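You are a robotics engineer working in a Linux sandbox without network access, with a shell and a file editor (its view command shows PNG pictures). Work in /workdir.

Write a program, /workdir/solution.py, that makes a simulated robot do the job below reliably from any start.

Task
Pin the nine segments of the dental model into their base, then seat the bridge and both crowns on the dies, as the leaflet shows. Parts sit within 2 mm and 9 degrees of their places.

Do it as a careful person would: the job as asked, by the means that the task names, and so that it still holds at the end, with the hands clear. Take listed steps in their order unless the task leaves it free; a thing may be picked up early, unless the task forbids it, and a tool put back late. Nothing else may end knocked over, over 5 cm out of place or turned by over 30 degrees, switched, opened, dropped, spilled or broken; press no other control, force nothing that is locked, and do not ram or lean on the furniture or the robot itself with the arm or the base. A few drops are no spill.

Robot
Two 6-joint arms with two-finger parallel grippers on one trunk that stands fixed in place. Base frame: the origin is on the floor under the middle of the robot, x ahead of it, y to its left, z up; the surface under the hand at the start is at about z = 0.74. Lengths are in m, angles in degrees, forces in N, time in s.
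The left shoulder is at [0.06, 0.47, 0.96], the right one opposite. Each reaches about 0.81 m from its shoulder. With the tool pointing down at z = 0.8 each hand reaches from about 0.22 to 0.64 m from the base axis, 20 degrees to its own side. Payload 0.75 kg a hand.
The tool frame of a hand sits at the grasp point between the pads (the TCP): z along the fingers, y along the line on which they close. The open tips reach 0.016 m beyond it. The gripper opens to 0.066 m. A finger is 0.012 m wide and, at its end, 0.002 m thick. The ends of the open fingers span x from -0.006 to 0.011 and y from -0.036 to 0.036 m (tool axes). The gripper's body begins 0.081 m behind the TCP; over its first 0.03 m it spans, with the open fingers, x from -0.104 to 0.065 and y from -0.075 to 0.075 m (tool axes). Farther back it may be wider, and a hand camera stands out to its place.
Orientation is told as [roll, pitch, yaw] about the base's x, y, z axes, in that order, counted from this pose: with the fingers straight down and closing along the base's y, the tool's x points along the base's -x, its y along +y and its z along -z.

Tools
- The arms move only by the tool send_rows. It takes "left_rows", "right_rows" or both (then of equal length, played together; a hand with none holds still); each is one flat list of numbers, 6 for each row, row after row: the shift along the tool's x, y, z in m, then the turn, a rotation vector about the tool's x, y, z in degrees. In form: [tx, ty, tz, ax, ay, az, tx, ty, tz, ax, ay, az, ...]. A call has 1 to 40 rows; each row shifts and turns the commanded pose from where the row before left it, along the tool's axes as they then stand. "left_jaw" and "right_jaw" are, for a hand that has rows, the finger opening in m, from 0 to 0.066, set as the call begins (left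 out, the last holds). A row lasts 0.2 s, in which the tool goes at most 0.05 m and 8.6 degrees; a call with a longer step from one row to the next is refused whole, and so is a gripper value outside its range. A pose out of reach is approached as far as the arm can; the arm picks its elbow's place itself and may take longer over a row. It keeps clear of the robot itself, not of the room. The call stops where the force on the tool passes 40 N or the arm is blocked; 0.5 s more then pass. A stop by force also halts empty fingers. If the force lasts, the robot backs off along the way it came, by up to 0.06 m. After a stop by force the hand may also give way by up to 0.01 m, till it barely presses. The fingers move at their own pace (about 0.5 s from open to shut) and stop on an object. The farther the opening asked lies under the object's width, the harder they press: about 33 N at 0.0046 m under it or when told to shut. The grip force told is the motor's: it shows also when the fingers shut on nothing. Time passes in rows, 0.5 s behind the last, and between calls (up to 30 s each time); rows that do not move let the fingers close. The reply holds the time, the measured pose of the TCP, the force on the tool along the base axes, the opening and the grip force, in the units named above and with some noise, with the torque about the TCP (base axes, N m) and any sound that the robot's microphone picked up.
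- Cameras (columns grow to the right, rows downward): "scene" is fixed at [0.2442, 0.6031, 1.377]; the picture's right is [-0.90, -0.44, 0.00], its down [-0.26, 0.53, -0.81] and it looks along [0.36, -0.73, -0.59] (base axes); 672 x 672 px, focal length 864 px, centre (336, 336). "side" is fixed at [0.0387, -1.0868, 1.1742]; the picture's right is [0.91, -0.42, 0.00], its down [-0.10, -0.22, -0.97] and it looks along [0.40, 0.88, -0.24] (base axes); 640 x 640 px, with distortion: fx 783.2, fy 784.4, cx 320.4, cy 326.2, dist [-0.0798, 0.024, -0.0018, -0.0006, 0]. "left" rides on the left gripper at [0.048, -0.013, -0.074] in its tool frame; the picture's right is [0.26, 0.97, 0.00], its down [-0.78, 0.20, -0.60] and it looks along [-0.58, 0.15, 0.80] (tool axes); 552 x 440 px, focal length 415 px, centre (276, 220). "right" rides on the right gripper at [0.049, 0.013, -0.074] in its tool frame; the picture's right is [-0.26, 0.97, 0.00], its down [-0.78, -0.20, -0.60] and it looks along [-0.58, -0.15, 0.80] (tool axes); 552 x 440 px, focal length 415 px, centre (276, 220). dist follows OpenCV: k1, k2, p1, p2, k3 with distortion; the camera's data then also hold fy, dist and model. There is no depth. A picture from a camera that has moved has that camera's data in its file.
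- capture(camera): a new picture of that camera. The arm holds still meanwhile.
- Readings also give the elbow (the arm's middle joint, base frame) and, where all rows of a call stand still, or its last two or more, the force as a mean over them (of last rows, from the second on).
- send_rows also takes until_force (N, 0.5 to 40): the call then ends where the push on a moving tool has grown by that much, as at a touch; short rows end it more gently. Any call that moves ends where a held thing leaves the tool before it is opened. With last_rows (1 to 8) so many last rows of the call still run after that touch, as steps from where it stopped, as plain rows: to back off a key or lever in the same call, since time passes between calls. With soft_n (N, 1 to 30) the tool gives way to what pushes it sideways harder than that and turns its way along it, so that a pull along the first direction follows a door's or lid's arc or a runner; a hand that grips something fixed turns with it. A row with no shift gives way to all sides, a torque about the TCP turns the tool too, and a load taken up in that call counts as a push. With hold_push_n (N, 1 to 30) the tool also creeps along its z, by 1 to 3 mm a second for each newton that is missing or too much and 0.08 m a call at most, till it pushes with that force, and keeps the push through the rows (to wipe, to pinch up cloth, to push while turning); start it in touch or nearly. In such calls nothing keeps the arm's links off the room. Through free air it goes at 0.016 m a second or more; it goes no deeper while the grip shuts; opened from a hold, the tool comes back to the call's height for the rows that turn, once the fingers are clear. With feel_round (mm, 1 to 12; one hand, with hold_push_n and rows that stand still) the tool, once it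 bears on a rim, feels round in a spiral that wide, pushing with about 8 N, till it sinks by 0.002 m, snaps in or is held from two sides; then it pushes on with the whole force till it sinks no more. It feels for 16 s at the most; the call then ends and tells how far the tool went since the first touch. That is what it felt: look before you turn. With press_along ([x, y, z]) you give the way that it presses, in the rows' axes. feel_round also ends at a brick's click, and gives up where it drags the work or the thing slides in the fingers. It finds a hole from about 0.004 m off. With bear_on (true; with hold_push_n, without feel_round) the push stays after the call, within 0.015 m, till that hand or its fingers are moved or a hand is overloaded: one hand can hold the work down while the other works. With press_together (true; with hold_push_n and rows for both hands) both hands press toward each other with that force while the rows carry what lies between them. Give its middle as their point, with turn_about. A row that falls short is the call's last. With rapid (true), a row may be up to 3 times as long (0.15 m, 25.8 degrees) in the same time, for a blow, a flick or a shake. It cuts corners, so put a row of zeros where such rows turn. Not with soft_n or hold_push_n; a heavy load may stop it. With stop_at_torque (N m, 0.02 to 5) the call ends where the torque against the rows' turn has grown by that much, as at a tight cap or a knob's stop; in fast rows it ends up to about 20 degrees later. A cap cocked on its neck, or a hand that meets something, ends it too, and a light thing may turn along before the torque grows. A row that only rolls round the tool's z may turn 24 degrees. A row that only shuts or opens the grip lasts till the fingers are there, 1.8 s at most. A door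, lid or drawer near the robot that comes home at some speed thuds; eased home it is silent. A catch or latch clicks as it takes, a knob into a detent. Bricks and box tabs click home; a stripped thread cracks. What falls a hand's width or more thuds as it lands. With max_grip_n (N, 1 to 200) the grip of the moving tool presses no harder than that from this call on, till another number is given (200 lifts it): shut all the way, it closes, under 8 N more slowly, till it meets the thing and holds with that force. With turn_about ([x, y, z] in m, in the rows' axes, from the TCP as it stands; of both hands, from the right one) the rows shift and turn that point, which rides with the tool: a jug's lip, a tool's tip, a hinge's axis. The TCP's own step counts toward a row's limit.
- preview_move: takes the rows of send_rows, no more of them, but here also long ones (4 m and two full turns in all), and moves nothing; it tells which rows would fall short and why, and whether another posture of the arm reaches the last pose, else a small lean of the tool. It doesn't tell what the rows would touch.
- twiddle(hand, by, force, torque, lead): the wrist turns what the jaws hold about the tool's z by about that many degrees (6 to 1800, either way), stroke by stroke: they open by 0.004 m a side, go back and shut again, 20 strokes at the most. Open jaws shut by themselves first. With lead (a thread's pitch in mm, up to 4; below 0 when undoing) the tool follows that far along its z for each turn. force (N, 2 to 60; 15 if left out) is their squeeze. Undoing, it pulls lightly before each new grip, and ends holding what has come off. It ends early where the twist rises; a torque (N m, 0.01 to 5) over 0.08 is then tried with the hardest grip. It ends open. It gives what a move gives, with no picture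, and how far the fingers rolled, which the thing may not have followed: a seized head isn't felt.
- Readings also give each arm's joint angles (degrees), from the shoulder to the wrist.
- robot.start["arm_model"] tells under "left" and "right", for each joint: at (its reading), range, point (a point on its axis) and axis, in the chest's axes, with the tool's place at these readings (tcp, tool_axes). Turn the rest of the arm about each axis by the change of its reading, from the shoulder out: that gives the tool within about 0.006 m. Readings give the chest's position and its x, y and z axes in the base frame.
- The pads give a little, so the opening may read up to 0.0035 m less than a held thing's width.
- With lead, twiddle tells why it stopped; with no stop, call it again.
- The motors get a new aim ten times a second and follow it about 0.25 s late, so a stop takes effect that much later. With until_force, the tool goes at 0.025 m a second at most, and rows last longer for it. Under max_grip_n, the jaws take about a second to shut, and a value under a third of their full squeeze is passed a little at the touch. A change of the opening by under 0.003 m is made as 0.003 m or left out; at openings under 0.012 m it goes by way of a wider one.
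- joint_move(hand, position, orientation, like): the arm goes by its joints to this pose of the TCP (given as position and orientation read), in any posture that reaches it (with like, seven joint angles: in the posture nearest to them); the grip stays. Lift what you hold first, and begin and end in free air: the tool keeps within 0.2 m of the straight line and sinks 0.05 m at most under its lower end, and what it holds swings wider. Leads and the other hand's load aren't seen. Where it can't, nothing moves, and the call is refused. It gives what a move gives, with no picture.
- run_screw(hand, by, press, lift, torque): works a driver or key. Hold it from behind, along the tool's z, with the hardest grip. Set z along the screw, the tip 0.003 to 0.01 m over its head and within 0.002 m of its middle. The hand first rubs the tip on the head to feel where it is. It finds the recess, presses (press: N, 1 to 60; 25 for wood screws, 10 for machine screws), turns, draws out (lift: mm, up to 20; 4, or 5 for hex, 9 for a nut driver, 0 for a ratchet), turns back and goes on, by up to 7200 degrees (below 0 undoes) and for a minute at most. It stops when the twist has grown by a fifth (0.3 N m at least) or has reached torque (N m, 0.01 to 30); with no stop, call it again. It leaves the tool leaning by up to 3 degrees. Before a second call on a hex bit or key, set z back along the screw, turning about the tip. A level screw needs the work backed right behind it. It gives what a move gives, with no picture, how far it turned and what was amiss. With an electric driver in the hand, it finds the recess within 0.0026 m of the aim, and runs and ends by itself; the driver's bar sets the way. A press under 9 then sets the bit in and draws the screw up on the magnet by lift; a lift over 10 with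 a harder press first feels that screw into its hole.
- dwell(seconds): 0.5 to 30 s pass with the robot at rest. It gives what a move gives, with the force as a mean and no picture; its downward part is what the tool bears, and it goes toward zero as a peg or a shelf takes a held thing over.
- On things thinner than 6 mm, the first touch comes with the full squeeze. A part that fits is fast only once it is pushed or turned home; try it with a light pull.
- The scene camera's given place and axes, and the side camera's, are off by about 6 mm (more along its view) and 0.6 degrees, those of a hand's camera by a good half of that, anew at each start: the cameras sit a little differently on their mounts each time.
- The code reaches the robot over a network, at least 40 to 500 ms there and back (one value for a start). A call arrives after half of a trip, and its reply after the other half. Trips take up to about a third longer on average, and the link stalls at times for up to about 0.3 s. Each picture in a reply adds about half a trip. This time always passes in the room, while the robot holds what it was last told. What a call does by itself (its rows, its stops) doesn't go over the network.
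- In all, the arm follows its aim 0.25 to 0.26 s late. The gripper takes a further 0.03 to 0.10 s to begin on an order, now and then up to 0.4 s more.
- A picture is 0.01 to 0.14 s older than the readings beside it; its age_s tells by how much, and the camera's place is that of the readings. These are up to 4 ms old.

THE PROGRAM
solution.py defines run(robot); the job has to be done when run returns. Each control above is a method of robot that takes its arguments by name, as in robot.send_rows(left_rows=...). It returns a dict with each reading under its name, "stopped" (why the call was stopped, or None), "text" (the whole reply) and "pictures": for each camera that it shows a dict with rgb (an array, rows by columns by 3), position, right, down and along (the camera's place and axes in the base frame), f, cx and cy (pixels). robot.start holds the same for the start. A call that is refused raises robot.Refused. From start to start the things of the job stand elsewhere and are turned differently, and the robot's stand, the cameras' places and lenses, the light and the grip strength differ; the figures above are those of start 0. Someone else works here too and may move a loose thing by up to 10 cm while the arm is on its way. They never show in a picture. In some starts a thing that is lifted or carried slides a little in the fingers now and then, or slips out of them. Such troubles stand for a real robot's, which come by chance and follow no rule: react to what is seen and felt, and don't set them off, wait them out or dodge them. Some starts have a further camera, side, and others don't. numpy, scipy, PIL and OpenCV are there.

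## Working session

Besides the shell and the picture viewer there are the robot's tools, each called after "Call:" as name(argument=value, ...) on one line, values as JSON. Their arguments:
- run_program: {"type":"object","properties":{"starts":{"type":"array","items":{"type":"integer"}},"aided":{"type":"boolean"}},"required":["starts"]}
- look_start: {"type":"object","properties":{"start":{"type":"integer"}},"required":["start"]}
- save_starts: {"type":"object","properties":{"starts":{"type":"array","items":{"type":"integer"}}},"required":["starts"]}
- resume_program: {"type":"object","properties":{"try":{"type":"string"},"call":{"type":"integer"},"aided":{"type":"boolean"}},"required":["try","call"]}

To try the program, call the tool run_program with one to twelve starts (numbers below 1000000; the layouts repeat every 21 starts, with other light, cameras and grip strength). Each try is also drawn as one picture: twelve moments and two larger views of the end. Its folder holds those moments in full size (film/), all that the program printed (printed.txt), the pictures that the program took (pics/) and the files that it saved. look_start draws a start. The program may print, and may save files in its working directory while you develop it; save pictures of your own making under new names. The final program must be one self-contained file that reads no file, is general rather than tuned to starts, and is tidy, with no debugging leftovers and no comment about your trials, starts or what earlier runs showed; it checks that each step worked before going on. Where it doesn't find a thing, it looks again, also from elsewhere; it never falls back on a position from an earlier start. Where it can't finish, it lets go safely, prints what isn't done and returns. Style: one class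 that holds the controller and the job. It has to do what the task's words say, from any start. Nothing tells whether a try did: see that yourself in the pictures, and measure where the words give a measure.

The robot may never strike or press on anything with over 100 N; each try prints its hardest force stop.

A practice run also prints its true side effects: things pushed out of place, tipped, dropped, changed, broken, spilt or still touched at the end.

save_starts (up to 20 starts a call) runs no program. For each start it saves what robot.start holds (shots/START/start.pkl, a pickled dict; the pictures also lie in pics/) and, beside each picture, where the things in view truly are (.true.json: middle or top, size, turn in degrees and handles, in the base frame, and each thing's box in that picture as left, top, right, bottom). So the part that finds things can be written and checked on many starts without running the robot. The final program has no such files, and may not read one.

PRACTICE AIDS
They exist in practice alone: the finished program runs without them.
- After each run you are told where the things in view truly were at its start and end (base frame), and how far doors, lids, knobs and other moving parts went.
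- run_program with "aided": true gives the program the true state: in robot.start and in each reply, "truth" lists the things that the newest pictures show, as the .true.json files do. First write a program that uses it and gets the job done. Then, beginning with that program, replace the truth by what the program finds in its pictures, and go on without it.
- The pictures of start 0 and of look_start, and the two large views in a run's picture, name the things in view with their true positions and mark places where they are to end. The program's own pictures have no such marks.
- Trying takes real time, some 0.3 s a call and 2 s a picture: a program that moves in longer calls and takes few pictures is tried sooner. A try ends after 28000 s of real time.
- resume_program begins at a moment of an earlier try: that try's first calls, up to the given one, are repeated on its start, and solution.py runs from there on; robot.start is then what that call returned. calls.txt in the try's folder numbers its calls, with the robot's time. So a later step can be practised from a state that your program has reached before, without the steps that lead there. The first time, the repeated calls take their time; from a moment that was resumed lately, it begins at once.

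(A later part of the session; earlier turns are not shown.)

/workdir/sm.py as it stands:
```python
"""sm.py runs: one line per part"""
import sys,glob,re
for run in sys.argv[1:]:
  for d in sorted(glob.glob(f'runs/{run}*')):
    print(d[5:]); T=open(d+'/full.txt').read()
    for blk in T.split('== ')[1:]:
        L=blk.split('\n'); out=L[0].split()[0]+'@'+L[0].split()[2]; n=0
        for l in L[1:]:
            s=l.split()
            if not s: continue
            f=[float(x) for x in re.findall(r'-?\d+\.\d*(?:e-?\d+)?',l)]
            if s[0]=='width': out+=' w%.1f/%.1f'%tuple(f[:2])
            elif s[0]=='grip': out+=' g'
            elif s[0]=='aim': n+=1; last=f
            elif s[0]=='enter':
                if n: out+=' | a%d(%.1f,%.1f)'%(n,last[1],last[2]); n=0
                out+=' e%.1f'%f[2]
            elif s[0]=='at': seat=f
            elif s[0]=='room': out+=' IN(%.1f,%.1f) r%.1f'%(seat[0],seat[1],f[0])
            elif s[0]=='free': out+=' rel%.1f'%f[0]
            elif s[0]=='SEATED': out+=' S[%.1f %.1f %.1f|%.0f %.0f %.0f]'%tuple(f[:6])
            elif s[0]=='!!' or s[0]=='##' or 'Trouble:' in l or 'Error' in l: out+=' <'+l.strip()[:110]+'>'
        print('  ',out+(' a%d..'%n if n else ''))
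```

Call:
run_program(starts=[3,4,6,8,10,12,13,15], aided=true)

```text
start 3: the program ran to its end; ended at 756 s after 623 calls; force stops 0; side effects: none; picture: runs/030_start3/film.png
truly, at the start (base frame, m): front teeth segment middle [0.44, 0.126, 0.768], turned -118.0 degrees; canine segment middle [0.416, 0.086, 0.768], turned -118.0 degrees; premolar segment middle [0.401, -0.168, 0.768], turned -71.0 degrees; blue die middle [0.437, -0.272, 0.767], turned -71.0 degrees; green die middle [0.4, 0.056, 0.767], turned -118.0 degrees; purple die middle [0.413, -0.202, 0.767], turned -71.0 degrees; bare ridge segment middle [0.448, -0.303, 0.763], turned -71.0 degrees; red die middle [0.461, 0.171, 0.767], turned -118.0 degrees; back molar segment middle [0.425, -0.236, 0.767], turned -71.0 degrees; gold crown middle [0.604, -0.192, 0.75], turned -106.0 degrees; white crown middle [0.58, -0.279, 0.75], turned -106.0 degrees; silver bridge middle [0.592, -0.236, 0.75], turned -16.0 degrees; die stand middle [0.43, 0.113, 0.751], turned -118.0 degrees; die stand middle [0.425, -0.236, 0.751], turned -71.0 degrees; mixing tile middle [0.592, -0.235, 0.743], turned -106.0 degrees
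truly, at the end (base frame, m): front teeth segment middle [0.517, -0.033, 0.79], turned -75.0 degrees; canine segment middle [0.523, -0.015, 0.79], turned -143.0 degrees; premolar segment middle [0.533, -0.009, 0.79], turned -158.0 degrees; blue die middle [0.546, -0.004, 0.789], turned -167.0 degrees; green die middle [0.558, -0.003, 0.789], turned -176.0 degrees; purple die middle [0.53, -0.05, 0.789], turned -26.0 degrees; bare ridge segment middle [0.537, -0.053, 0.785], turned -19.0 degrees; red die middle [0.546, -0.056, 0.789], turned -12.0 degrees; back molar segment middle [0.56, -0.057, 0.789], turned -5.0 degrees; gold crown middle [0.604, -0.192, 0.75], turned -106.0 degrees; white crown middle [0.58, -0.279, 0.75], turned -106.0 degrees; silver bridge middle [0.538, -0.053, 0.803], turned -19.0 degrees; mixing tile middle [0.592, -0.235, 0.743], turned -106.0 degrees; die stand middle [0.43, 0.113, 0.751], turned -118.0 degrees; die stand middle [0.424, -0.236, 0.751], turned -71.0 degrees; leaflet middle [0.779, -0.056, 0.873], turned -93.0 degrees
job.Trouble: the gold crown is not where it was

start 4: the program ran to its end; ended at 776 s after 840 calls; force stops 0; side effects: none; picture: runs/030_start4/film.png
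truly, at the start (base frame, m): front teeth segment middle [0.485, 0.14, 0.768], turned -79.0 degrees; canine segment middle [0.491, 0.094, 0.768], turned -79.0 degrees; premolar segment middle [0.442, -0.109, 0.768], turned -89.0 degrees; blue die middle [0.443, -0.218, 0.767], turned -89.0 degrees; green die middle [0.498, 0.06, 0.767], turned -79.0 degrees; purple die middle [0.442, -0.144, 0.767], turned -89.0 degrees; bare ridge segment middle [0.444, -0.252, 0.763], turned -89.0 degrees; red die middle [0.473, 0.187, 0.767], turned -79.0 degrees; back molar segment middle [0.443, -0.18, 0.767], turned -89.0 degrees; gold crown middle [0.632, -0.173, 0.75], turned -100.0 degrees; white crown middle [0.617, -0.262, 0.75], turned -100.0 degrees; silver bridge middle [0.625, -0.218, 0.75], turned -10.0 degrees; die stand middle [0.485, 0.123, 0.751], turned -79.0 degrees; die stand middle [0.443, -0.18, 0.751], turned -89.0 degrees; mixing tile middle [0.624, -0.218, 0.743], turned -100.0 degrees
truly, at the end (base frame, m): front teeth segment middle [0.517, -0.033, 0.79], turned -76.0 degrees; canine segment middle [0.523, -0.014, 0.79], turned -143.0 degrees; premolar segment middle [0.533, -0.009, 0.79], turned -157.0 degrees; blue die middle [0.546, -0.004, 0.789], turned -167.0 degrees; green die middle [0.558, -0.003, 0.789], turned -174.0 degrees; purple die middle [0.53, -0.05, 0.789], turned -27.0 degrees; bare ridge segment middle [0.537, -0.053, 0.785], turned -19.0 degrees; red die middle [0.546, -0.055, 0.789], turned -12.0 degrees; back molar segment middle [0.56, -0.058, 0.789], turned -4.0 degrees; gold crown middle [0.547, -0.005, 0.803], turned -167.0 degrees; white crown middle [0.617, -0.262, 0.75], turned -100.0 degrees; silver bridge middle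 [0.539, -0.052, 0.803], turned -17.0 degrees; mixing tile middle [0.624, -0.218, 0.743], turned -100.0 degrees; die stand middle [0.485, 0.123, 0.751], turned -79.0 degrees; die stand middle [0.441, -0.181, 0.751], turned -89.0 degrees; leaflet middle [0.781, -0.011, 0.873], turned -87.0 degrees
job.Trouble: the white crown is not where it was

start 6: the program ran to its end; ended at 556 s after 572 calls; force stops 0; side effects: dm red broken; picture: runs/030_start6/film.png
truly, at the start (base frame, m): front teeth segment middle [0.405, 0.154, 0.768], turned -79.0 degrees; canine segment middle [0.411, 0.108, 0.768], turned -79.0 degrees; premolar segment middle [0.397, -0.096, 0.768], turned -71.0 degrees; blue die middle [0.432, -0.2, 0.767], turned -71.0 degrees; green die middle [0.418, 0.074, 0.767], turned -79.0 degrees; purple die middle [0.408, -0.13, 0.767], turned -71.0 degrees; bare ridge segment middle [0.443, -0.232, 0.763], turned -71.0 degrees; red die middle [0.393, 0.201, 0.767], turned -79.0 degrees; back molar segment middle [0.42, -0.164, 0.767], turned -71.0 degrees; gold crown middle [0.564, -0.168, 0.75], turned -115.0 degrees; white crown middle [0.525, -0.249, 0.75], turned -115.0 degrees; silver bridge middle [0.545, -0.209, 0.75], turned -25.0 degrees; die stand middle [0.42, -0.164, 0.751], turned -71.0 degrees; die stand middle [0.406, 0.138, 0.751], turned -79.0 degrees; mixing tile middle [0.544, -0.209, 0.743], turned -115.0 degrees
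truly, at the end (base frame, m): front teeth segment middle [0.517, -0.034, 0.79], turned -75.0 degrees; canine segment middle [0.523, -0.015, 0.79], turned -143.0 degrees; premolar segment middle [0.533, -0.009, 0.79], turned -157.0 degrees; blue die middle [0.546, -0.004, 0.789], turned -168.0 degrees; green die middle [0.418, 0.074, 0.767], turned -79.0 degrees; purple die middle [0.53, -0.05, 0.789], turned -27.0 degrees; bare ridge segment middle [0.537, -0.053, 0.785], turned -20.0 degrees; red die middle [7.149, -4.052, -59.995], turned -74.0 degrees; back molar segment middle [0.419, -0.165, 0.767], turned -70.0 degrees; gold crown middle [0.564, -0.168, 0.75], turned -115.0 degrees; white crown middle [0.525, -0.249, 0.75], turned -115.0 degrees; silver bridge middle [0.545, -0.209, 0.75], turned -25.0 degrees; die stand middle [0.405, 0.137, 0.751], turned -79.0 degrees; die stand middle [0.419, -0.164, 0.751], turned -70.0 degrees; leaflet middle [0.784, 0.003, 0.873], turned -83.0 degrees; mixing tile middle [0.544, -0.209, 0.743], turned -115.0 degrees
job.Trouble: the red die is not in the hand

start 8: the program ran to its end; ended at 875 s after 801 calls; force stops 0; side effects: none; picture: runs/030_start8/film.png
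truly, at the start (base frame, m): front teeth segment middle [0.532, 0.205, 0.768], turned -107.0 degrees; canine segment middle [0.515, 0.161, 0.768], turned -107.0 degrees; premolar segment middle [0.433, -0.046, 0.768], turned -85.0 degrees; blue die middle [0.442, -0.156, 0.767], turned -85.0 degrees; green die middle [0.505, 0.128, 0.767], turned -107.0 degrees; purple die middle [0.436, -0.082, 0.767], turned -85.0 degrees; bare ridge segment middle [0.445, -0.189, 0.763], turned -85.0 degrees; red die middle [0.544, 0.252, 0.767], turned -107.0 degrees; back molar segment middle [0.439, -0.118, 0.767], turned -85.0 degrees; gold crown middle [0.512, -0.218, 0.75], turned -87.0 degrees; white crown middle [0.517, -0.308, 0.75], turned -87.0 degrees; silver bridge middle [0.516, -0.263, 0.75], turned 3.0 degrees; die stand middle [0.439, -0.118, 0.751], turned -85.0 degrees; die stand middle [0.524, 0.19, 0.751], turned -107.0 degrees; mixing tile middle [0.515, -0.263, 0.743], turned -87.0 degrees; leaflet middle [0.768, 0.004, 0.873], turned -95.0 degrees
truly, at the end (base frame, m): front teeth segment middle [0.517, -0.033, 0.79], turned -75.0 degrees; canine segment middle [0.523, -0.014, 0.79], turned -143.0 degrees; premolar segment middle [0.533, -0.009, 0.79], turned -157.0 degrees; blue die middle [0.546, -0.005, 0.789], turned -168.0 degrees; green die middle [0.558, -0.003, 0.789], turned -176.0 degrees; purple die middle [0.53, -0.05, 0.789], turned -27.0 degrees; bare ridge segment middle [0.537, -0.053, 0.785], turned -18.0 degrees; red die middle [0.546, -0.056, 0.789], turned -12.0 degrees; back molar segment middle [0.56, -0.057, 0.789], turned -3.0 degrees; gold crown middle [0.546, -0.005, 0.803], turned -168.0 degrees; white crown middle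 [0.557, -0.003, 0.803], turned -174.0 degrees; silver bridge middle [0.538, -0.053, 0.803], turned -19.0 degrees; die stand middle [0.525, 0.19, 0.751], turned -107.0 degrees; die stand middle [0.44, -0.118, 0.751], turned -85.0 degrees; leaflet middle [0.768, 0.004, 0.873], turned -95.0 degrees; mixing tile middle [0.517, -0.262, 0.743], turned -88.0 degrees
   SEATED white crown [ 0.42 -0.04 -0.11] [ 1.41  0.65 -1.27]

start 10: the program ran to its end; ended at 816 s after 846 calls; force stops 0; side effects: dm tile is still touched; picture: runs/030_start10/film.png
truly, at the start (base frame, m): front teeth segment middle [0.464, 0.138, 0.768], turned -102.0 degrees; canine segment middle [0.451, 0.093, 0.768], turned -102.0 degrees; premolar segment middle [0.498, -0.162, 0.768], turned -118.0 degrees; blue die middle [0.447, -0.259, 0.767], turned -118.0 degrees; green die middle [0.443, 0.059, 0.767], turned -102.0 degrees; purple die middle [0.481, -0.193, 0.767], turned -118.0 degrees; bare ridge segment middle [0.431, -0.288, 0.763], turned -118.0 degrees; red die middle [0.471, 0.186, 0.767], turned -102.0 degrees; back molar segment middle [0.464, -0.225, 0.767], turned -118.0 degrees; gold crown middle [0.593, -0.207, 0.75], turned -84.0 degrees; white crown middle [0.602, -0.297, 0.75], turned -84.0 degrees; silver bridge middle [0.599, -0.252, 0.75], turned 6.0 degrees; die stand middle [0.458, 0.123, 0.751], turned -102.0 degrees; die stand middle [0.465, -0.225, 0.751], turned -118.0 degrees; mixing tile middle [0.598, -0.252, 0.743], turned -84.0 degrees
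truly, at the end (base frame, m): front teeth segment middle [0.517, -0.033, 0.79], turned -75.0 degrees; canine segment middle [0.523, -0.015, 0.79], turned -144.0 degrees; premolar segment middle [0.533, -0.009, 0.79], turned -158.0 degrees; blue die middle [0.546, -0.005, 0.789], turned -168.0 degrees; green die middle [0.558, -0.003, 0.789], turned -173.0 degrees; purple die middle [0.53, -0.05, 0.789], turned -27.0 degrees; bare ridge segment middle [0.537, -0.053, 0.785], turned -19.0 degrees; red die middle [0.546, -0.056, 0.789], turned -12.0 degrees; back molar segment middle [0.56, -0.058, 0.789], turned -4.0 degrees; gold crown middle [0.608, -0.206, 0.75], turned -90.0 degrees; white crown middle [0.608, -0.296, 0.75], turned -90.0 degrees; silver bridge middle [0.539, -0.053, 0.803], turned -19.0 degrees; mixing tile middle [0.608, -0.251, 0.743], turned -90.0 degrees; die stand middle [0.464, -0.227, 0.751], turned -118.0 degrees; die stand middle [0.457, 0.122, 0.751], turned -102.0 degrees; leaflet middle [0.769, -0.104, 0.873], turned -86.0 degrees
job.Trouble: the gold crown is not where it was

start 12: the program ran to its end; ended at 3 s after 3 calls; force stops 0; side effects: none; picture: runs/030_start12/film.png
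truly, at the start (base frame, m): front teeth segment middle [0.505, 0.204, 0.768], turned -78.0 degrees; canine segment middle [0.511, 0.158, 0.768], turned -78.0 degrees; premolar segment middle [0.446, -0.112, 0.768], turned -66.0 degrees; blue die middle [0.49, -0.212, 0.767], turned -66.0 degrees; green die middle [0.518, 0.124, 0.767], turned -78.0 degrees; purple die middle [0.461, -0.144, 0.767], turned -66.0 degrees; bare ridge segment middle [0.504, -0.243, 0.763], turned -66.0 degrees; red die middle [0.492, 0.251, 0.767], turned -78.0 degrees; back molar segment middle [0.475, -0.177, 0.767], turned -66.0 degrees; gold crown middle [0.606, -0.196, 0.75], turned -107.0 degrees; white crown middle [0.58, -0.282, 0.75], turned -107.0 degrees; silver bridge middle [0.593, -0.239, 0.75], turned -17.0 degrees; die stand middle [0.475, -0.177, 0.751], turned -66.0 degrees; mixing tile middle [0.593, -0.239, 0.743], turned -107.0 degrees; die stand middle [0.505, 0.188, 0.751], turned -78.0 degrees; leaflet middle [0.792, -0.084, 0.873], turned -103.0 degrees
truly, at the end (base frame, m): front teeth segment middle [0.505, 0.204, 0.768], turned -78.0 degrees; canine segment middle [0.511, 0.158, 0.768], turned -78.0 degrees; premolar segment middle [0.446, -0.112, 0.768], turned -66.0 degrees; blue die middle [0.49, -0.212, 0.767], turned -66.0 degrees; green die middle [0.518, 0.124, 0.767], turned -78.0 degrees; purple die middle [0.461, -0.144, 0.767], turned -66.0 degrees; bare ridge segment middle [0.504, -0.243, 0.763], turned -66.0 degrees; red die middle [0.492, 0.251, 0.767], turned -78.0 degrees; back molar segment middle [0.475, -0.177, 0.767], turned -66.0 degrees; gold crown middle [0.606, -0.196, 0.75], turned -107.0 degrees; white crown middle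 [0.58, -0.282, 0.75], turned -107.0 degrees; silver bridge middle [0.593, -0.239, 0.75], turned -17.0 degrees; die stand middle [0.475, -0.177, 0.751], turned -66.0 degrees; mixing tile middle [0.593, -0.239, 0.743], turned -107.0 degrees; die stand middle [0.505, 0.188, 0.751], turned -78.0 degrees; leaflet middle [0.792, -0.084, 0.873], turned -103.0 degrees
job.Trouble: the left camera does not show the fingers

start 13: the program ran to its end; ended at 1028 s after 868 calls; force stops 0; side effects: none; picture: runs/030_start13/film.png
truly, at the start (base frame, m): front teeth segment middle [0.515, 0.139, 0.768], turned -90.0 degrees; canine segment middle [0.512, 0.093, 0.768], turned -90.0 degrees; premolar segment middle [0.394, -0.165, 0.768], turned -77.0 degrees; blue die middle [0.418, -0.272, 0.767], turned -77.0 degrees; green die middle [0.512, 0.058, 0.767], turned -90.0 degrees; purple die middle [0.402, -0.2, 0.767], turned -77.0 degrees; bare ridge segment middle [0.426, -0.305, 0.763], turned -77.0 degrees; red die middle [0.511, 0.188, 0.767], turned -90.0 degrees; back molar segment middle [0.41, -0.235, 0.767], turned -77.0 degrees; gold crown middle [0.506, -0.199, 0.75], turned -70.0 degrees; white crown middle [0.537, -0.283, 0.75], turned -70.0 degrees; silver bridge middle [0.522, -0.241, 0.75], turned 20.0 degrees; die stand middle [0.41, -0.235, 0.751], turned -77.0 degrees; die stand middle [0.512, 0.123, 0.751], turned -90.0 degrees; mixing tile middle [0.521, -0.241, 0.743], turned -70.0 degrees; leaflet middle [0.725, 0.111, 0.873], turned -94.0 degrees
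truly, at the end (base frame, m): front teeth segment middle [0.517, -0.033, 0.79], turned -75.0 degrees; canine segment middle [0.523, -0.015, 0.79], turned -143.0 degrees; premolar segment middle [0.533, -0.009, 0.79], turned -157.0 degrees; blue die middle [0.546, -0.005, 0.789], turned -168.0 degrees; green die middle [0.558, -0.003, 0.789], turned -176.0 degrees; purple die middle [0.53, -0.05, 0.789], turned -26.0 degrees; bare ridge segment middle [0.537, -0.053, 0.785], turned -19.0 degrees; red die middle [0.546, -0.056, 0.789], turned -12.0 degrees; back molar segment middle [0.56, -0.058, 0.789], turned -3.0 degrees; gold crown middle [0.546, -0.005, 0.803], turned -168.0 degrees; white crown middle [0.558, -0.003, 0.803], turned -175.0 degrees; silver bridge middle [0.538, -0.053, 0.803], turned -19.0 degrees; die stand middle [0.512, 0.123, 0.751], turned -90.0 degrees; leaflet middle [0.725, 0.111, 0.873], turned -94.0 degrees; mixing tile middle [0.522, -0.241, 0.743], turned -70.0 degrees; die stand middle [0.41, -0.235, 0.751], turned -77.0 degrees
   SEATED white crown [-0.09 -0.04 -0.17] [ 1.   -1.22 -0.19]

start 15: the program ran to its end; ended at 173 s after 166 calls; force stops 0; side effects: none; picture: runs/030_start15/film.png
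truly, at the start (base frame, m): front teeth segment middle [0.401, 0.116, 0.768], turned -70.0 degrees; canine segment middle [0.415, 0.071, 0.768], turned -70.0 degrees; premolar segment middle [0.419, -0.118, 0.768], turned -122.0 degrees; blue die middle [0.36, -0.211, 0.767], turned -122.0 degrees; green die middle [0.427, 0.039, 0.767], turned -70.0 degrees; purple die middle [0.4, -0.148, 0.767], turned -122.0 degrees; bare ridge segment middle [0.342, -0.239, 0.763], turned -122.0 degrees; red die middle [0.381, 0.16, 0.767], turned -70.0 degrees; back molar segment middle [0.38, -0.179, 0.767], turned -122.0 degrees; gold crown middle [0.532, -0.189, 0.75], turned -91.0 degrees; white crown middle [0.53, -0.279, 0.75], turned -91.0 degrees; silver bridge middle [0.532, -0.234, 0.75], turned -1.0 degrees; die stand middle [0.404, 0.1, 0.751], turned -70.0 degrees; die stand middle [0.38, -0.179, 0.751], turned -122.0 degrees; mixing tile middle [0.531, -0.234, 0.743], turned -91.0 degrees
truly, at the end (base frame, m): front teeth segment middle [0.517, -0.034, 0.79], turned -75.0 degrees; canine segment middle [0.523, -0.014, 0.79], turned -144.0 degrees; premolar segment middle [0.419, -0.118, 0.768], turned -122.0 degrees; blue die middle [0.36, -0.211, 0.767], turned -122.0 degrees; green die middle [0.427, 0.039, 0.767], turned -70.0 degrees; purple die middle [0.4, -0.148, 0.767], turned -122.0 degrees; bare ridge segment middle [0.342, -0.239, 0.763], turned -122.0 degrees; red die middle [0.382, 0.16, 0.767], turned -70.0 degrees; back molar segment middle [0.38, -0.179, 0.767], turned -122.0 degrees; gold crown middle [0.532, -0.189, 0.75], turned -91.0 degrees; white crown middle [0.53, -0.279, 0.75], turned -91.0 degrees; silver bridge middle [0.532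, -0.234, 0.75], turned -1.0 degrees; die stand middle [0.38, -0.179, 0.751], turned -122.0 degrees; mixing tile middle [0.531, -0.234, 0.743], turned -91.0 degrees; die stand middle [0.405, 0.099, 0.751], turned -70.0 degrees
job.Trouble: the purple die is not where it was
```

```bash
cd /workdir && python3 sm.py 030
```

```text
030_start10
   front@26 g g w5.2/6.5 | a3(0.1,0.2) e-3.9 IN(-0.1,0.3) r0.0 rel3.9 S[0.0 0.1 -0.1|-0 0 -0]
   canine@78 g g g w4.8/7.2 | a6(-0.2,-0.2) e-2.7 IN(0.6,-0.4) r8.2 rel6.3 S[0.1 0.2 -0.2|0 -0 -1]
   purple@153 g g g w2.4/3.7 | a3(0.3,0.1) e-2.6 IN(-0.1,-0.7) r5.1 rel4.7 S[0.1 0.3 -0.3|2 -1 1]
   premolar@213 g w7.4/8.9 | a7(-0.2,-0.3) e-1.1 e-1.1 IN(0.6,0.5) r0.0 rel3.0 S[-0.3 -0.0 -0.2|-0 -0 1]
   bare@285 g g g w12.4/13.5 | a4(0.4,0.1) e0.0 e0.0 | a4(0.2,0.2) e0.2 e0.2 | a3(0.3,-0.1) e-0.4 e-4.0 IN(-0.2,-0.3) r0.0 rel1.8 S[-0.2 -0.0 0.0|-1 -0 -1]
   blue@399 g w5.2/6.5 | a4(0.4,-0.0) e-2.1 IN(0.4,0.2) r0.7 rel2.7 S[-0.2 -0.3 -0.2|0 0 1]
   red@450 g g w5.0/6.5 | a4(-0.2,-0.1) e-1.2 e-1.2 | a5(0.2,0.1) e-1.3 | a3(0.3,-0.3) e-1.1 e-0.8 | a2(0.1,0.1) e-1.1 e-4.3 IN(0.0,-0.3) r0.0 rel3.7 S[0.1 -0.6 0.1|-0 -0 1]
   green@579 g w5.0/6.5 | a7(-0.3,-0.2) e-1.0 e-0.8 | a3(0.4,-0.1) e-3.7 IN(0.2,-0.1) r0.0 rel2.7 S[-0.5 -0.3 0.0|0 1 2]
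   back@666 g g w8.0/10.7 | a4(0.4,-0.3) e-1.7 IN(-0.4,-1.1) r0.0 rel2.7 S[0.4 -0.4 -0.2|-0 -1 1]
   silver@725 g w9.0/9.9 | a4(0.3,-0.1) e-2.9 IN(-1.1,-0.8) r2.0 rel2.1 S[0.7 -0.2 -0.2|0 2 0]
   gold@771 g g g <job.Trouble: the gold crown is not where it was>
030_start12
030_start13
   front@26 g g w5.2/6.5 | a3(-0.0,0.1) e-2.9 IN(-0.0,-0.9) r0.0 rel2.9 S[0.1 0.2 -0.2|-0 -1 -0]
   canine@78 g w4.8/7.2 | a5(0.2,-0.3) e-2.9 IN(0.2,-0.3) r7.6 rel5.2 S[0.4 -0.1 -0.3|-1 -1 -0]
   purple@133 g w2.2/3.7 | a6(0.2,0.4) e-3.6 IN(-0.3,-0.8) r3.9 rel4.5 S[0.3 -0.4 -0.4|0 -1 0]
   premolar@204 g g w7.0/9.0 | a4(0.4,0.2) e-1.6 IN(0.3,-0.3) r0.0 rel3.6 S[0.2 -0.1 0.2|1 -1 0]
   bare@262 g w12.6/13.5 | a5(0.0,-0.1) e-1.3 e-2.9 IN(-0.7,-0.8) r0.0 rel3.9 S[0.0 -0.1 -0.1|-0 1 0]
   blue@316 g w5.2/6.5 | a4(-0.2,0.1) e-1.3 e-3.6 IN(0.3,-0.2) r0.0 rel3.9 S[-0.0 0.1 -0.1|0 0 -0]
   red@370 g g w8.5/6.5 | a4(0.1,-0.3) e-0.9 e-4.3 IN(0.0,-0.2) r0.0 rel3.4 S[0.1 -0.0 0.1|1 0 1]
   green@429 g w5.2/6.5 | a7(0.3,-0.3) e-2.3 IN(0.5,0.5) r2.2 rel3.6 S[-0.1 0.1 -0.4|1 -0 0]
   back@502 g g w8.1/10.7 | a6(0.2,-0.1) e-1.5 | a4(0.2,0.3) e0.7 e0.7 e0.7 | a3(-0.2,0.1) e-1.0 e-1.0 | a6(0.5,-0.2) e-1.8 IN(-0.3,-0.1) r0.0 rel3.8 S[0.7 -0.0 -0.1|1 -1 1]
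   silver@648 g w9.2/9.9 | a3(0.2,0.1) e-1.2 e-3.6 IN(-0.4,0.1) r1.4 rel1.8 S[-0.2 -0.1 0.1|-1 1 -0]
   gold@693 g w8.9/10.0 | a5(-0.0,-0.1) e-0.1 e-0.0 | a6(-0.2,0.3) e-1.2 e-1.3 | a2(0.1,0.1) e-1.1 e-2.2 IN(-0.1,0.0) r0.8 rel1.0 S[-0.5 0.1 0.1|0 1 -1]
   white@801 g g g w8.9/10.0 | a3(0.4,0.0) e-2.6 IN(0.8,0.1) r0.0 rel1.5 S[-0.1 -0.0 -0.2|1 -1 -0]
030_start15
   front@26 g w5.3/6.6 | a8(0.1,-0.2) e-2.7 IN(0.4,-0.7) r0.0 rel3.5 S[0.2 -0.4 -0.2|-1 -0 -0]
   canine@96 g w4.8/7.2 | a6(0.5,0.1) e-2.7 IN(0.2,-0.8) r8.2 rel5.1 S[0.2 -0.3 -0.3|-1 -1 -0]
   purple@161 <job.Trouble: the purple die is not where it was>
030_start3
   front@26 g g g g w5.1/6.5 | a4(-0.1,0.0) e-4.0 IN(-0.3,-0.2) r0.0 rel3.3 S[-0.2 -0.1 -0.2|-0 0 0]
   canine@106 g w4.8/7.3 | a4(0.1,-0.1) e-3.2 IN(0.1,-0.6) r7.6 rel6.4 S[-0.1 0.6 -0.3|0 0 -1]
   purple@159 g w2.4/3.7 | a4(0.3,-0.2) e-1.9 IN(0.4,-0.1) r5.9 rel5.8 S[0.1 -0.1 -0.3|1 -0 1]
   premolar@214 g g w7.5/8.9 | a5(-0.0,-0.3) e-2.4 IN(0.6,0.1) r0.0 rel3.7 S[-0.1 0.0 0.2|1 0 -0]
   bare@282 g g w12.6/13.5 | a6(-0.2,0.1) e-1.4 IN(-1.0,0.2) r0.0 rel3.2 S[0.2 -0.3 -0.1|-0 -0 -1]
   blue@346 g g w5.4/6.5 | a3(0.1,0.1) e-2.6 IN(0.5,0.2) r0.0 rel2.9 S[-0.1 -0.3 -0.1|0 0 1]
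   red@400 g w8.5/6.5 | a4(0.1,0.3) e-1.5 IN(0.8,0.7) r0.0 rel3.8 S[0.2 0.1 -0.1|0 0 0]
   green@453 g w5.4/6.5 | a4(0.5,-0.1) e-2.9 IN(-0.3,-0.0) r0.0 rel3.5 S[-0.2 -0.4 0.1|0 0 -0]
   back@506 g w8.2/10.7 | a3(0.0,-0.1) e-1.8 IN(-0.5,-0.2) r2.9 rel2.9 S[0.8 -0.3 -0.0|-0 -0 -0]
   silver@553 g w9.2/9.9 | a6(0.3,-0.1) e-2.4 IN(-0.2,-0.3) r2.4 rel2.7 S[0.3 -0.8 -0.3|-2 1 3]
   gold@609 <job.Trouble: the gold crown is not where it was>
030_start4
   front@26 g w5.1/6.4 | a3(-0.2,0.1) e-3.2 IN(-0.4,-0.4) r0.0 rel5.4 S[0.0 -0.1 -0.1|-1 -0 -0]
   canine@82 g w4.9/7.2 | a3(0.1,0.5) e-2.7 IN(0.2,-0.8) r8.3 rel4.4 S[-0.3 0.5 -0.3|0 0 -1]
   purple@134 g w2.6/3.7 | a6(0.4,0.0) e-1.2 e-1.2 | a4(0.1,-0.1) e-1.0 e-2.3 IN(-0.7,0.1) r2.8 rel3.2 S[0.2 0.2 -0.4|1 -1 2]
   premolar@225 g g w7.5/8.9 | a4(0.4,0.3) e-0.8 e-0.8 | a3(-0.1,0.4) e-0.4 e-0.4 | a3(0.3,-0.3) e-1.8 IN(0.1,-0.2) r0.0 rel3.2 S[0.0 0.1 0.0|1 -0 -1]
   bare@331 g g w12.6/13.5 | a5(0.2,0.2) e-0.2 e-0.4 | a4(-0.2,0.1) e-0.2 e-0.6 e-0.5 | a4(-0.1,0.1) e-3.2 IN(-0.3,-0.7) r3.2 rel3.4 S[0.2 -0.1 -0.1|-0 1 -0]
   blue@450 g g w4.9/6.5 | a6(0.1,0.0) e-3.3 IN(0.5,-0.1) r0.1 rel2.9 S[0.2 -0.4 -0.1|0 1 1]
   red@518 g w5.4/6.5 | a5(0.2,0.2) e-2.4 IN(0.3,0.4) r0.0 rel3.6 S[0.3 -0.2 -0.0|-1 0 0]
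   green@575 g w5.4/6.5 | a5(0.3,-0.2) e-0.2 e-1.1 e-3.3 IN(0.3,0.1) r2.5 rel3.9 S[-0.1 -0.2 -0.1|1 0 1]
   back@635 g w8.2/10.7 | a4(0.5,0.1) e-0.4 e-0.3 | a3(0.2,-0.4) e-0.6 e-0.6 | a3(-0.1,0.1) e-2.0 IN(-0.4,0.5) r0.0 rel2.4 S[0.6 -0.3 -0.2|-0 -1 1]
   silver@732 g w9.4/10.0 | a3(-0.2,-0.2) e-2.0 IN(-0.5,0.6) r2.0 rel1.3 S[-0.1 -0.2 0.1|-4 2 1]
   gold@783 g g w9.2/10.0 | a3(0.2,-0.2) e-4.4 IN(1.6,1.0) r0.0 rel1.2 S[-0.8 -0.1 0.1|-2 2 1]
   white@836 <job.Trouble: the white crown is not where it was>
030_start6
   front@26 g w25.2/29.9 | a8(0.4,0.0) e-1.4 | a2(0.0,0.3) e-0.7 e-0.8 | a3(0.2,-0.1) e-1.8 IN(0.5,0.6) r0.0 rel3.4 S[0.3 0.0 -0.2|-0 -0 -0]
   canine@134 g w4.9/7.2 | a6(0.1,-0.2) e-1.4 IN(0.1,0.2) r7.9 rel6.0 S[-0.2 0.2 -0.3|-0 0 -0]
   purple@198 g w2.6/3.7 | a5(-0.0,0.0) e-1.0 e-1.3 | a8(-0.3,-0.2) e-1.6 | a2(0.0,-0.3) e-0.8 e-1.4 | a3(-0.2,-0.1) e-1.7 IN(-0.8,-0.0) r2.7 rel4.0 S[-0.3 -0.1 -0.3|0 -0 0]
   premolar@339 g w7.3/8.9 | a6(0.3,-0.2) e-2.6 IN(0.7,-0.1) r0.0 rel4.4 S[0.2 0.1 0.1|1 -1 -1]
   bare@413 g g w12.5/13.5 | a5(0.1,-0.3) e-0.2 e-3.1 IN(-0.7,-0.8) r0.0 rel3.1 S[-0.4 -0.3 -0.1|-1 2 -2]
   blue@480 g g w5.2/6.5 | a4(0.1,-0.1) e-2.3 IN(0.5,0.3) r0.1 rel3.9 S[0.2 -0.0 -0.0|2 -1 -0]
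   red@546 g g <!! 568 send_rows {'heard': 'crash'}> w0.0/6.5 <job.Trouble: the red die is not in the hand>
030_start8
   front@26 g g w5.2/6.5 | a5(-0.1,-0.3) e-3.3 IN(-0.2,0.3) r0.0 rel3.4 S[-0.1 0.2 -0.2|-1 -0 -0]
   canine@90 g w4.8/7.3 | a4(-0.3,0.1) e-2.7 IN(0.0,-0.3) r5.9 rel6.2 S[-0.0 0.3 -0.3|-0 -0 -0]
   purple@143 g w2.6/3.7 | a3(0.2,-0.1) e-1.8 IN(0.2,-0.1) r3.4 rel3.0 S[0.2 -0.1 -0.3|1 -1 0]
   premolar@193 g w7.0/9.0 | a5(-0.0,0.3) e-2.0 IN(0.1,0.1) r2.0 rel3.0 S[0.2 -0.1 0.1|1 -1 -2]
   bare@261 g g w12.6/13.5 | a3(0.3,0.0) e0.2 e0.2 e0.2 | a7(0.1,-0.0) e-2.9 IN(-0.4,-0.7) r0.9 rel2.9 S[-0.1 -0.0 -0.2|-1 2 -1]
   blue@354 g w5.2/6.5 | a3(0.2,-0.0) e-2.1 IN(-0.1,0.3) r0.8 rel2.4 S[0.0 -0.3 -0.2|0 0 -0]
   red@409 g g w5.2/6.6 | a8(0.2,-0.0) e-0.7 e-3.0 IN(0.6,0.5) r0.0 rel4.0 S[0.2 0.3 -0.1|2 -0 0]
   green@488 g w5.2/6.6 | a4(-0.2,0.2) e-4.1 IN(0.1,-0.5) r1.1 rel3.3 S[-0.3 0.1 -0.2|0 0 0]
   back@545 g g w8.1/10.7 | a5(0.2,-0.1) e-1.9 IN(-0.3,-0.3) r0.0 rel3.0 S[0.5 -0.2 -0.3|0 -1 1]
   silver@612 g w8.9/10.0 | a6(-0.0,-0.3) e-4.7 IN(0.2,-1.5) r0.0 rel0.2 S[0.1 -0.3 -0.2|1 1 3]
   gold@668 g w8.9/10.0 | a4(0.1,-0.1) e-0.8 e-0.8 | a4(0.4,0.4) e-4.7 IN(0.5,0.5) r0.3 rel0.2 S[-0.2 0.3 -0.0|0 1 0]
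   white@751 g w8.9/10.0 | a4(0.0,0.1) e-2.9 IN(-0.1,0.5) r0.9 rel1.8 S[0.4 -0.0 -0.1|1 1 -1]
```

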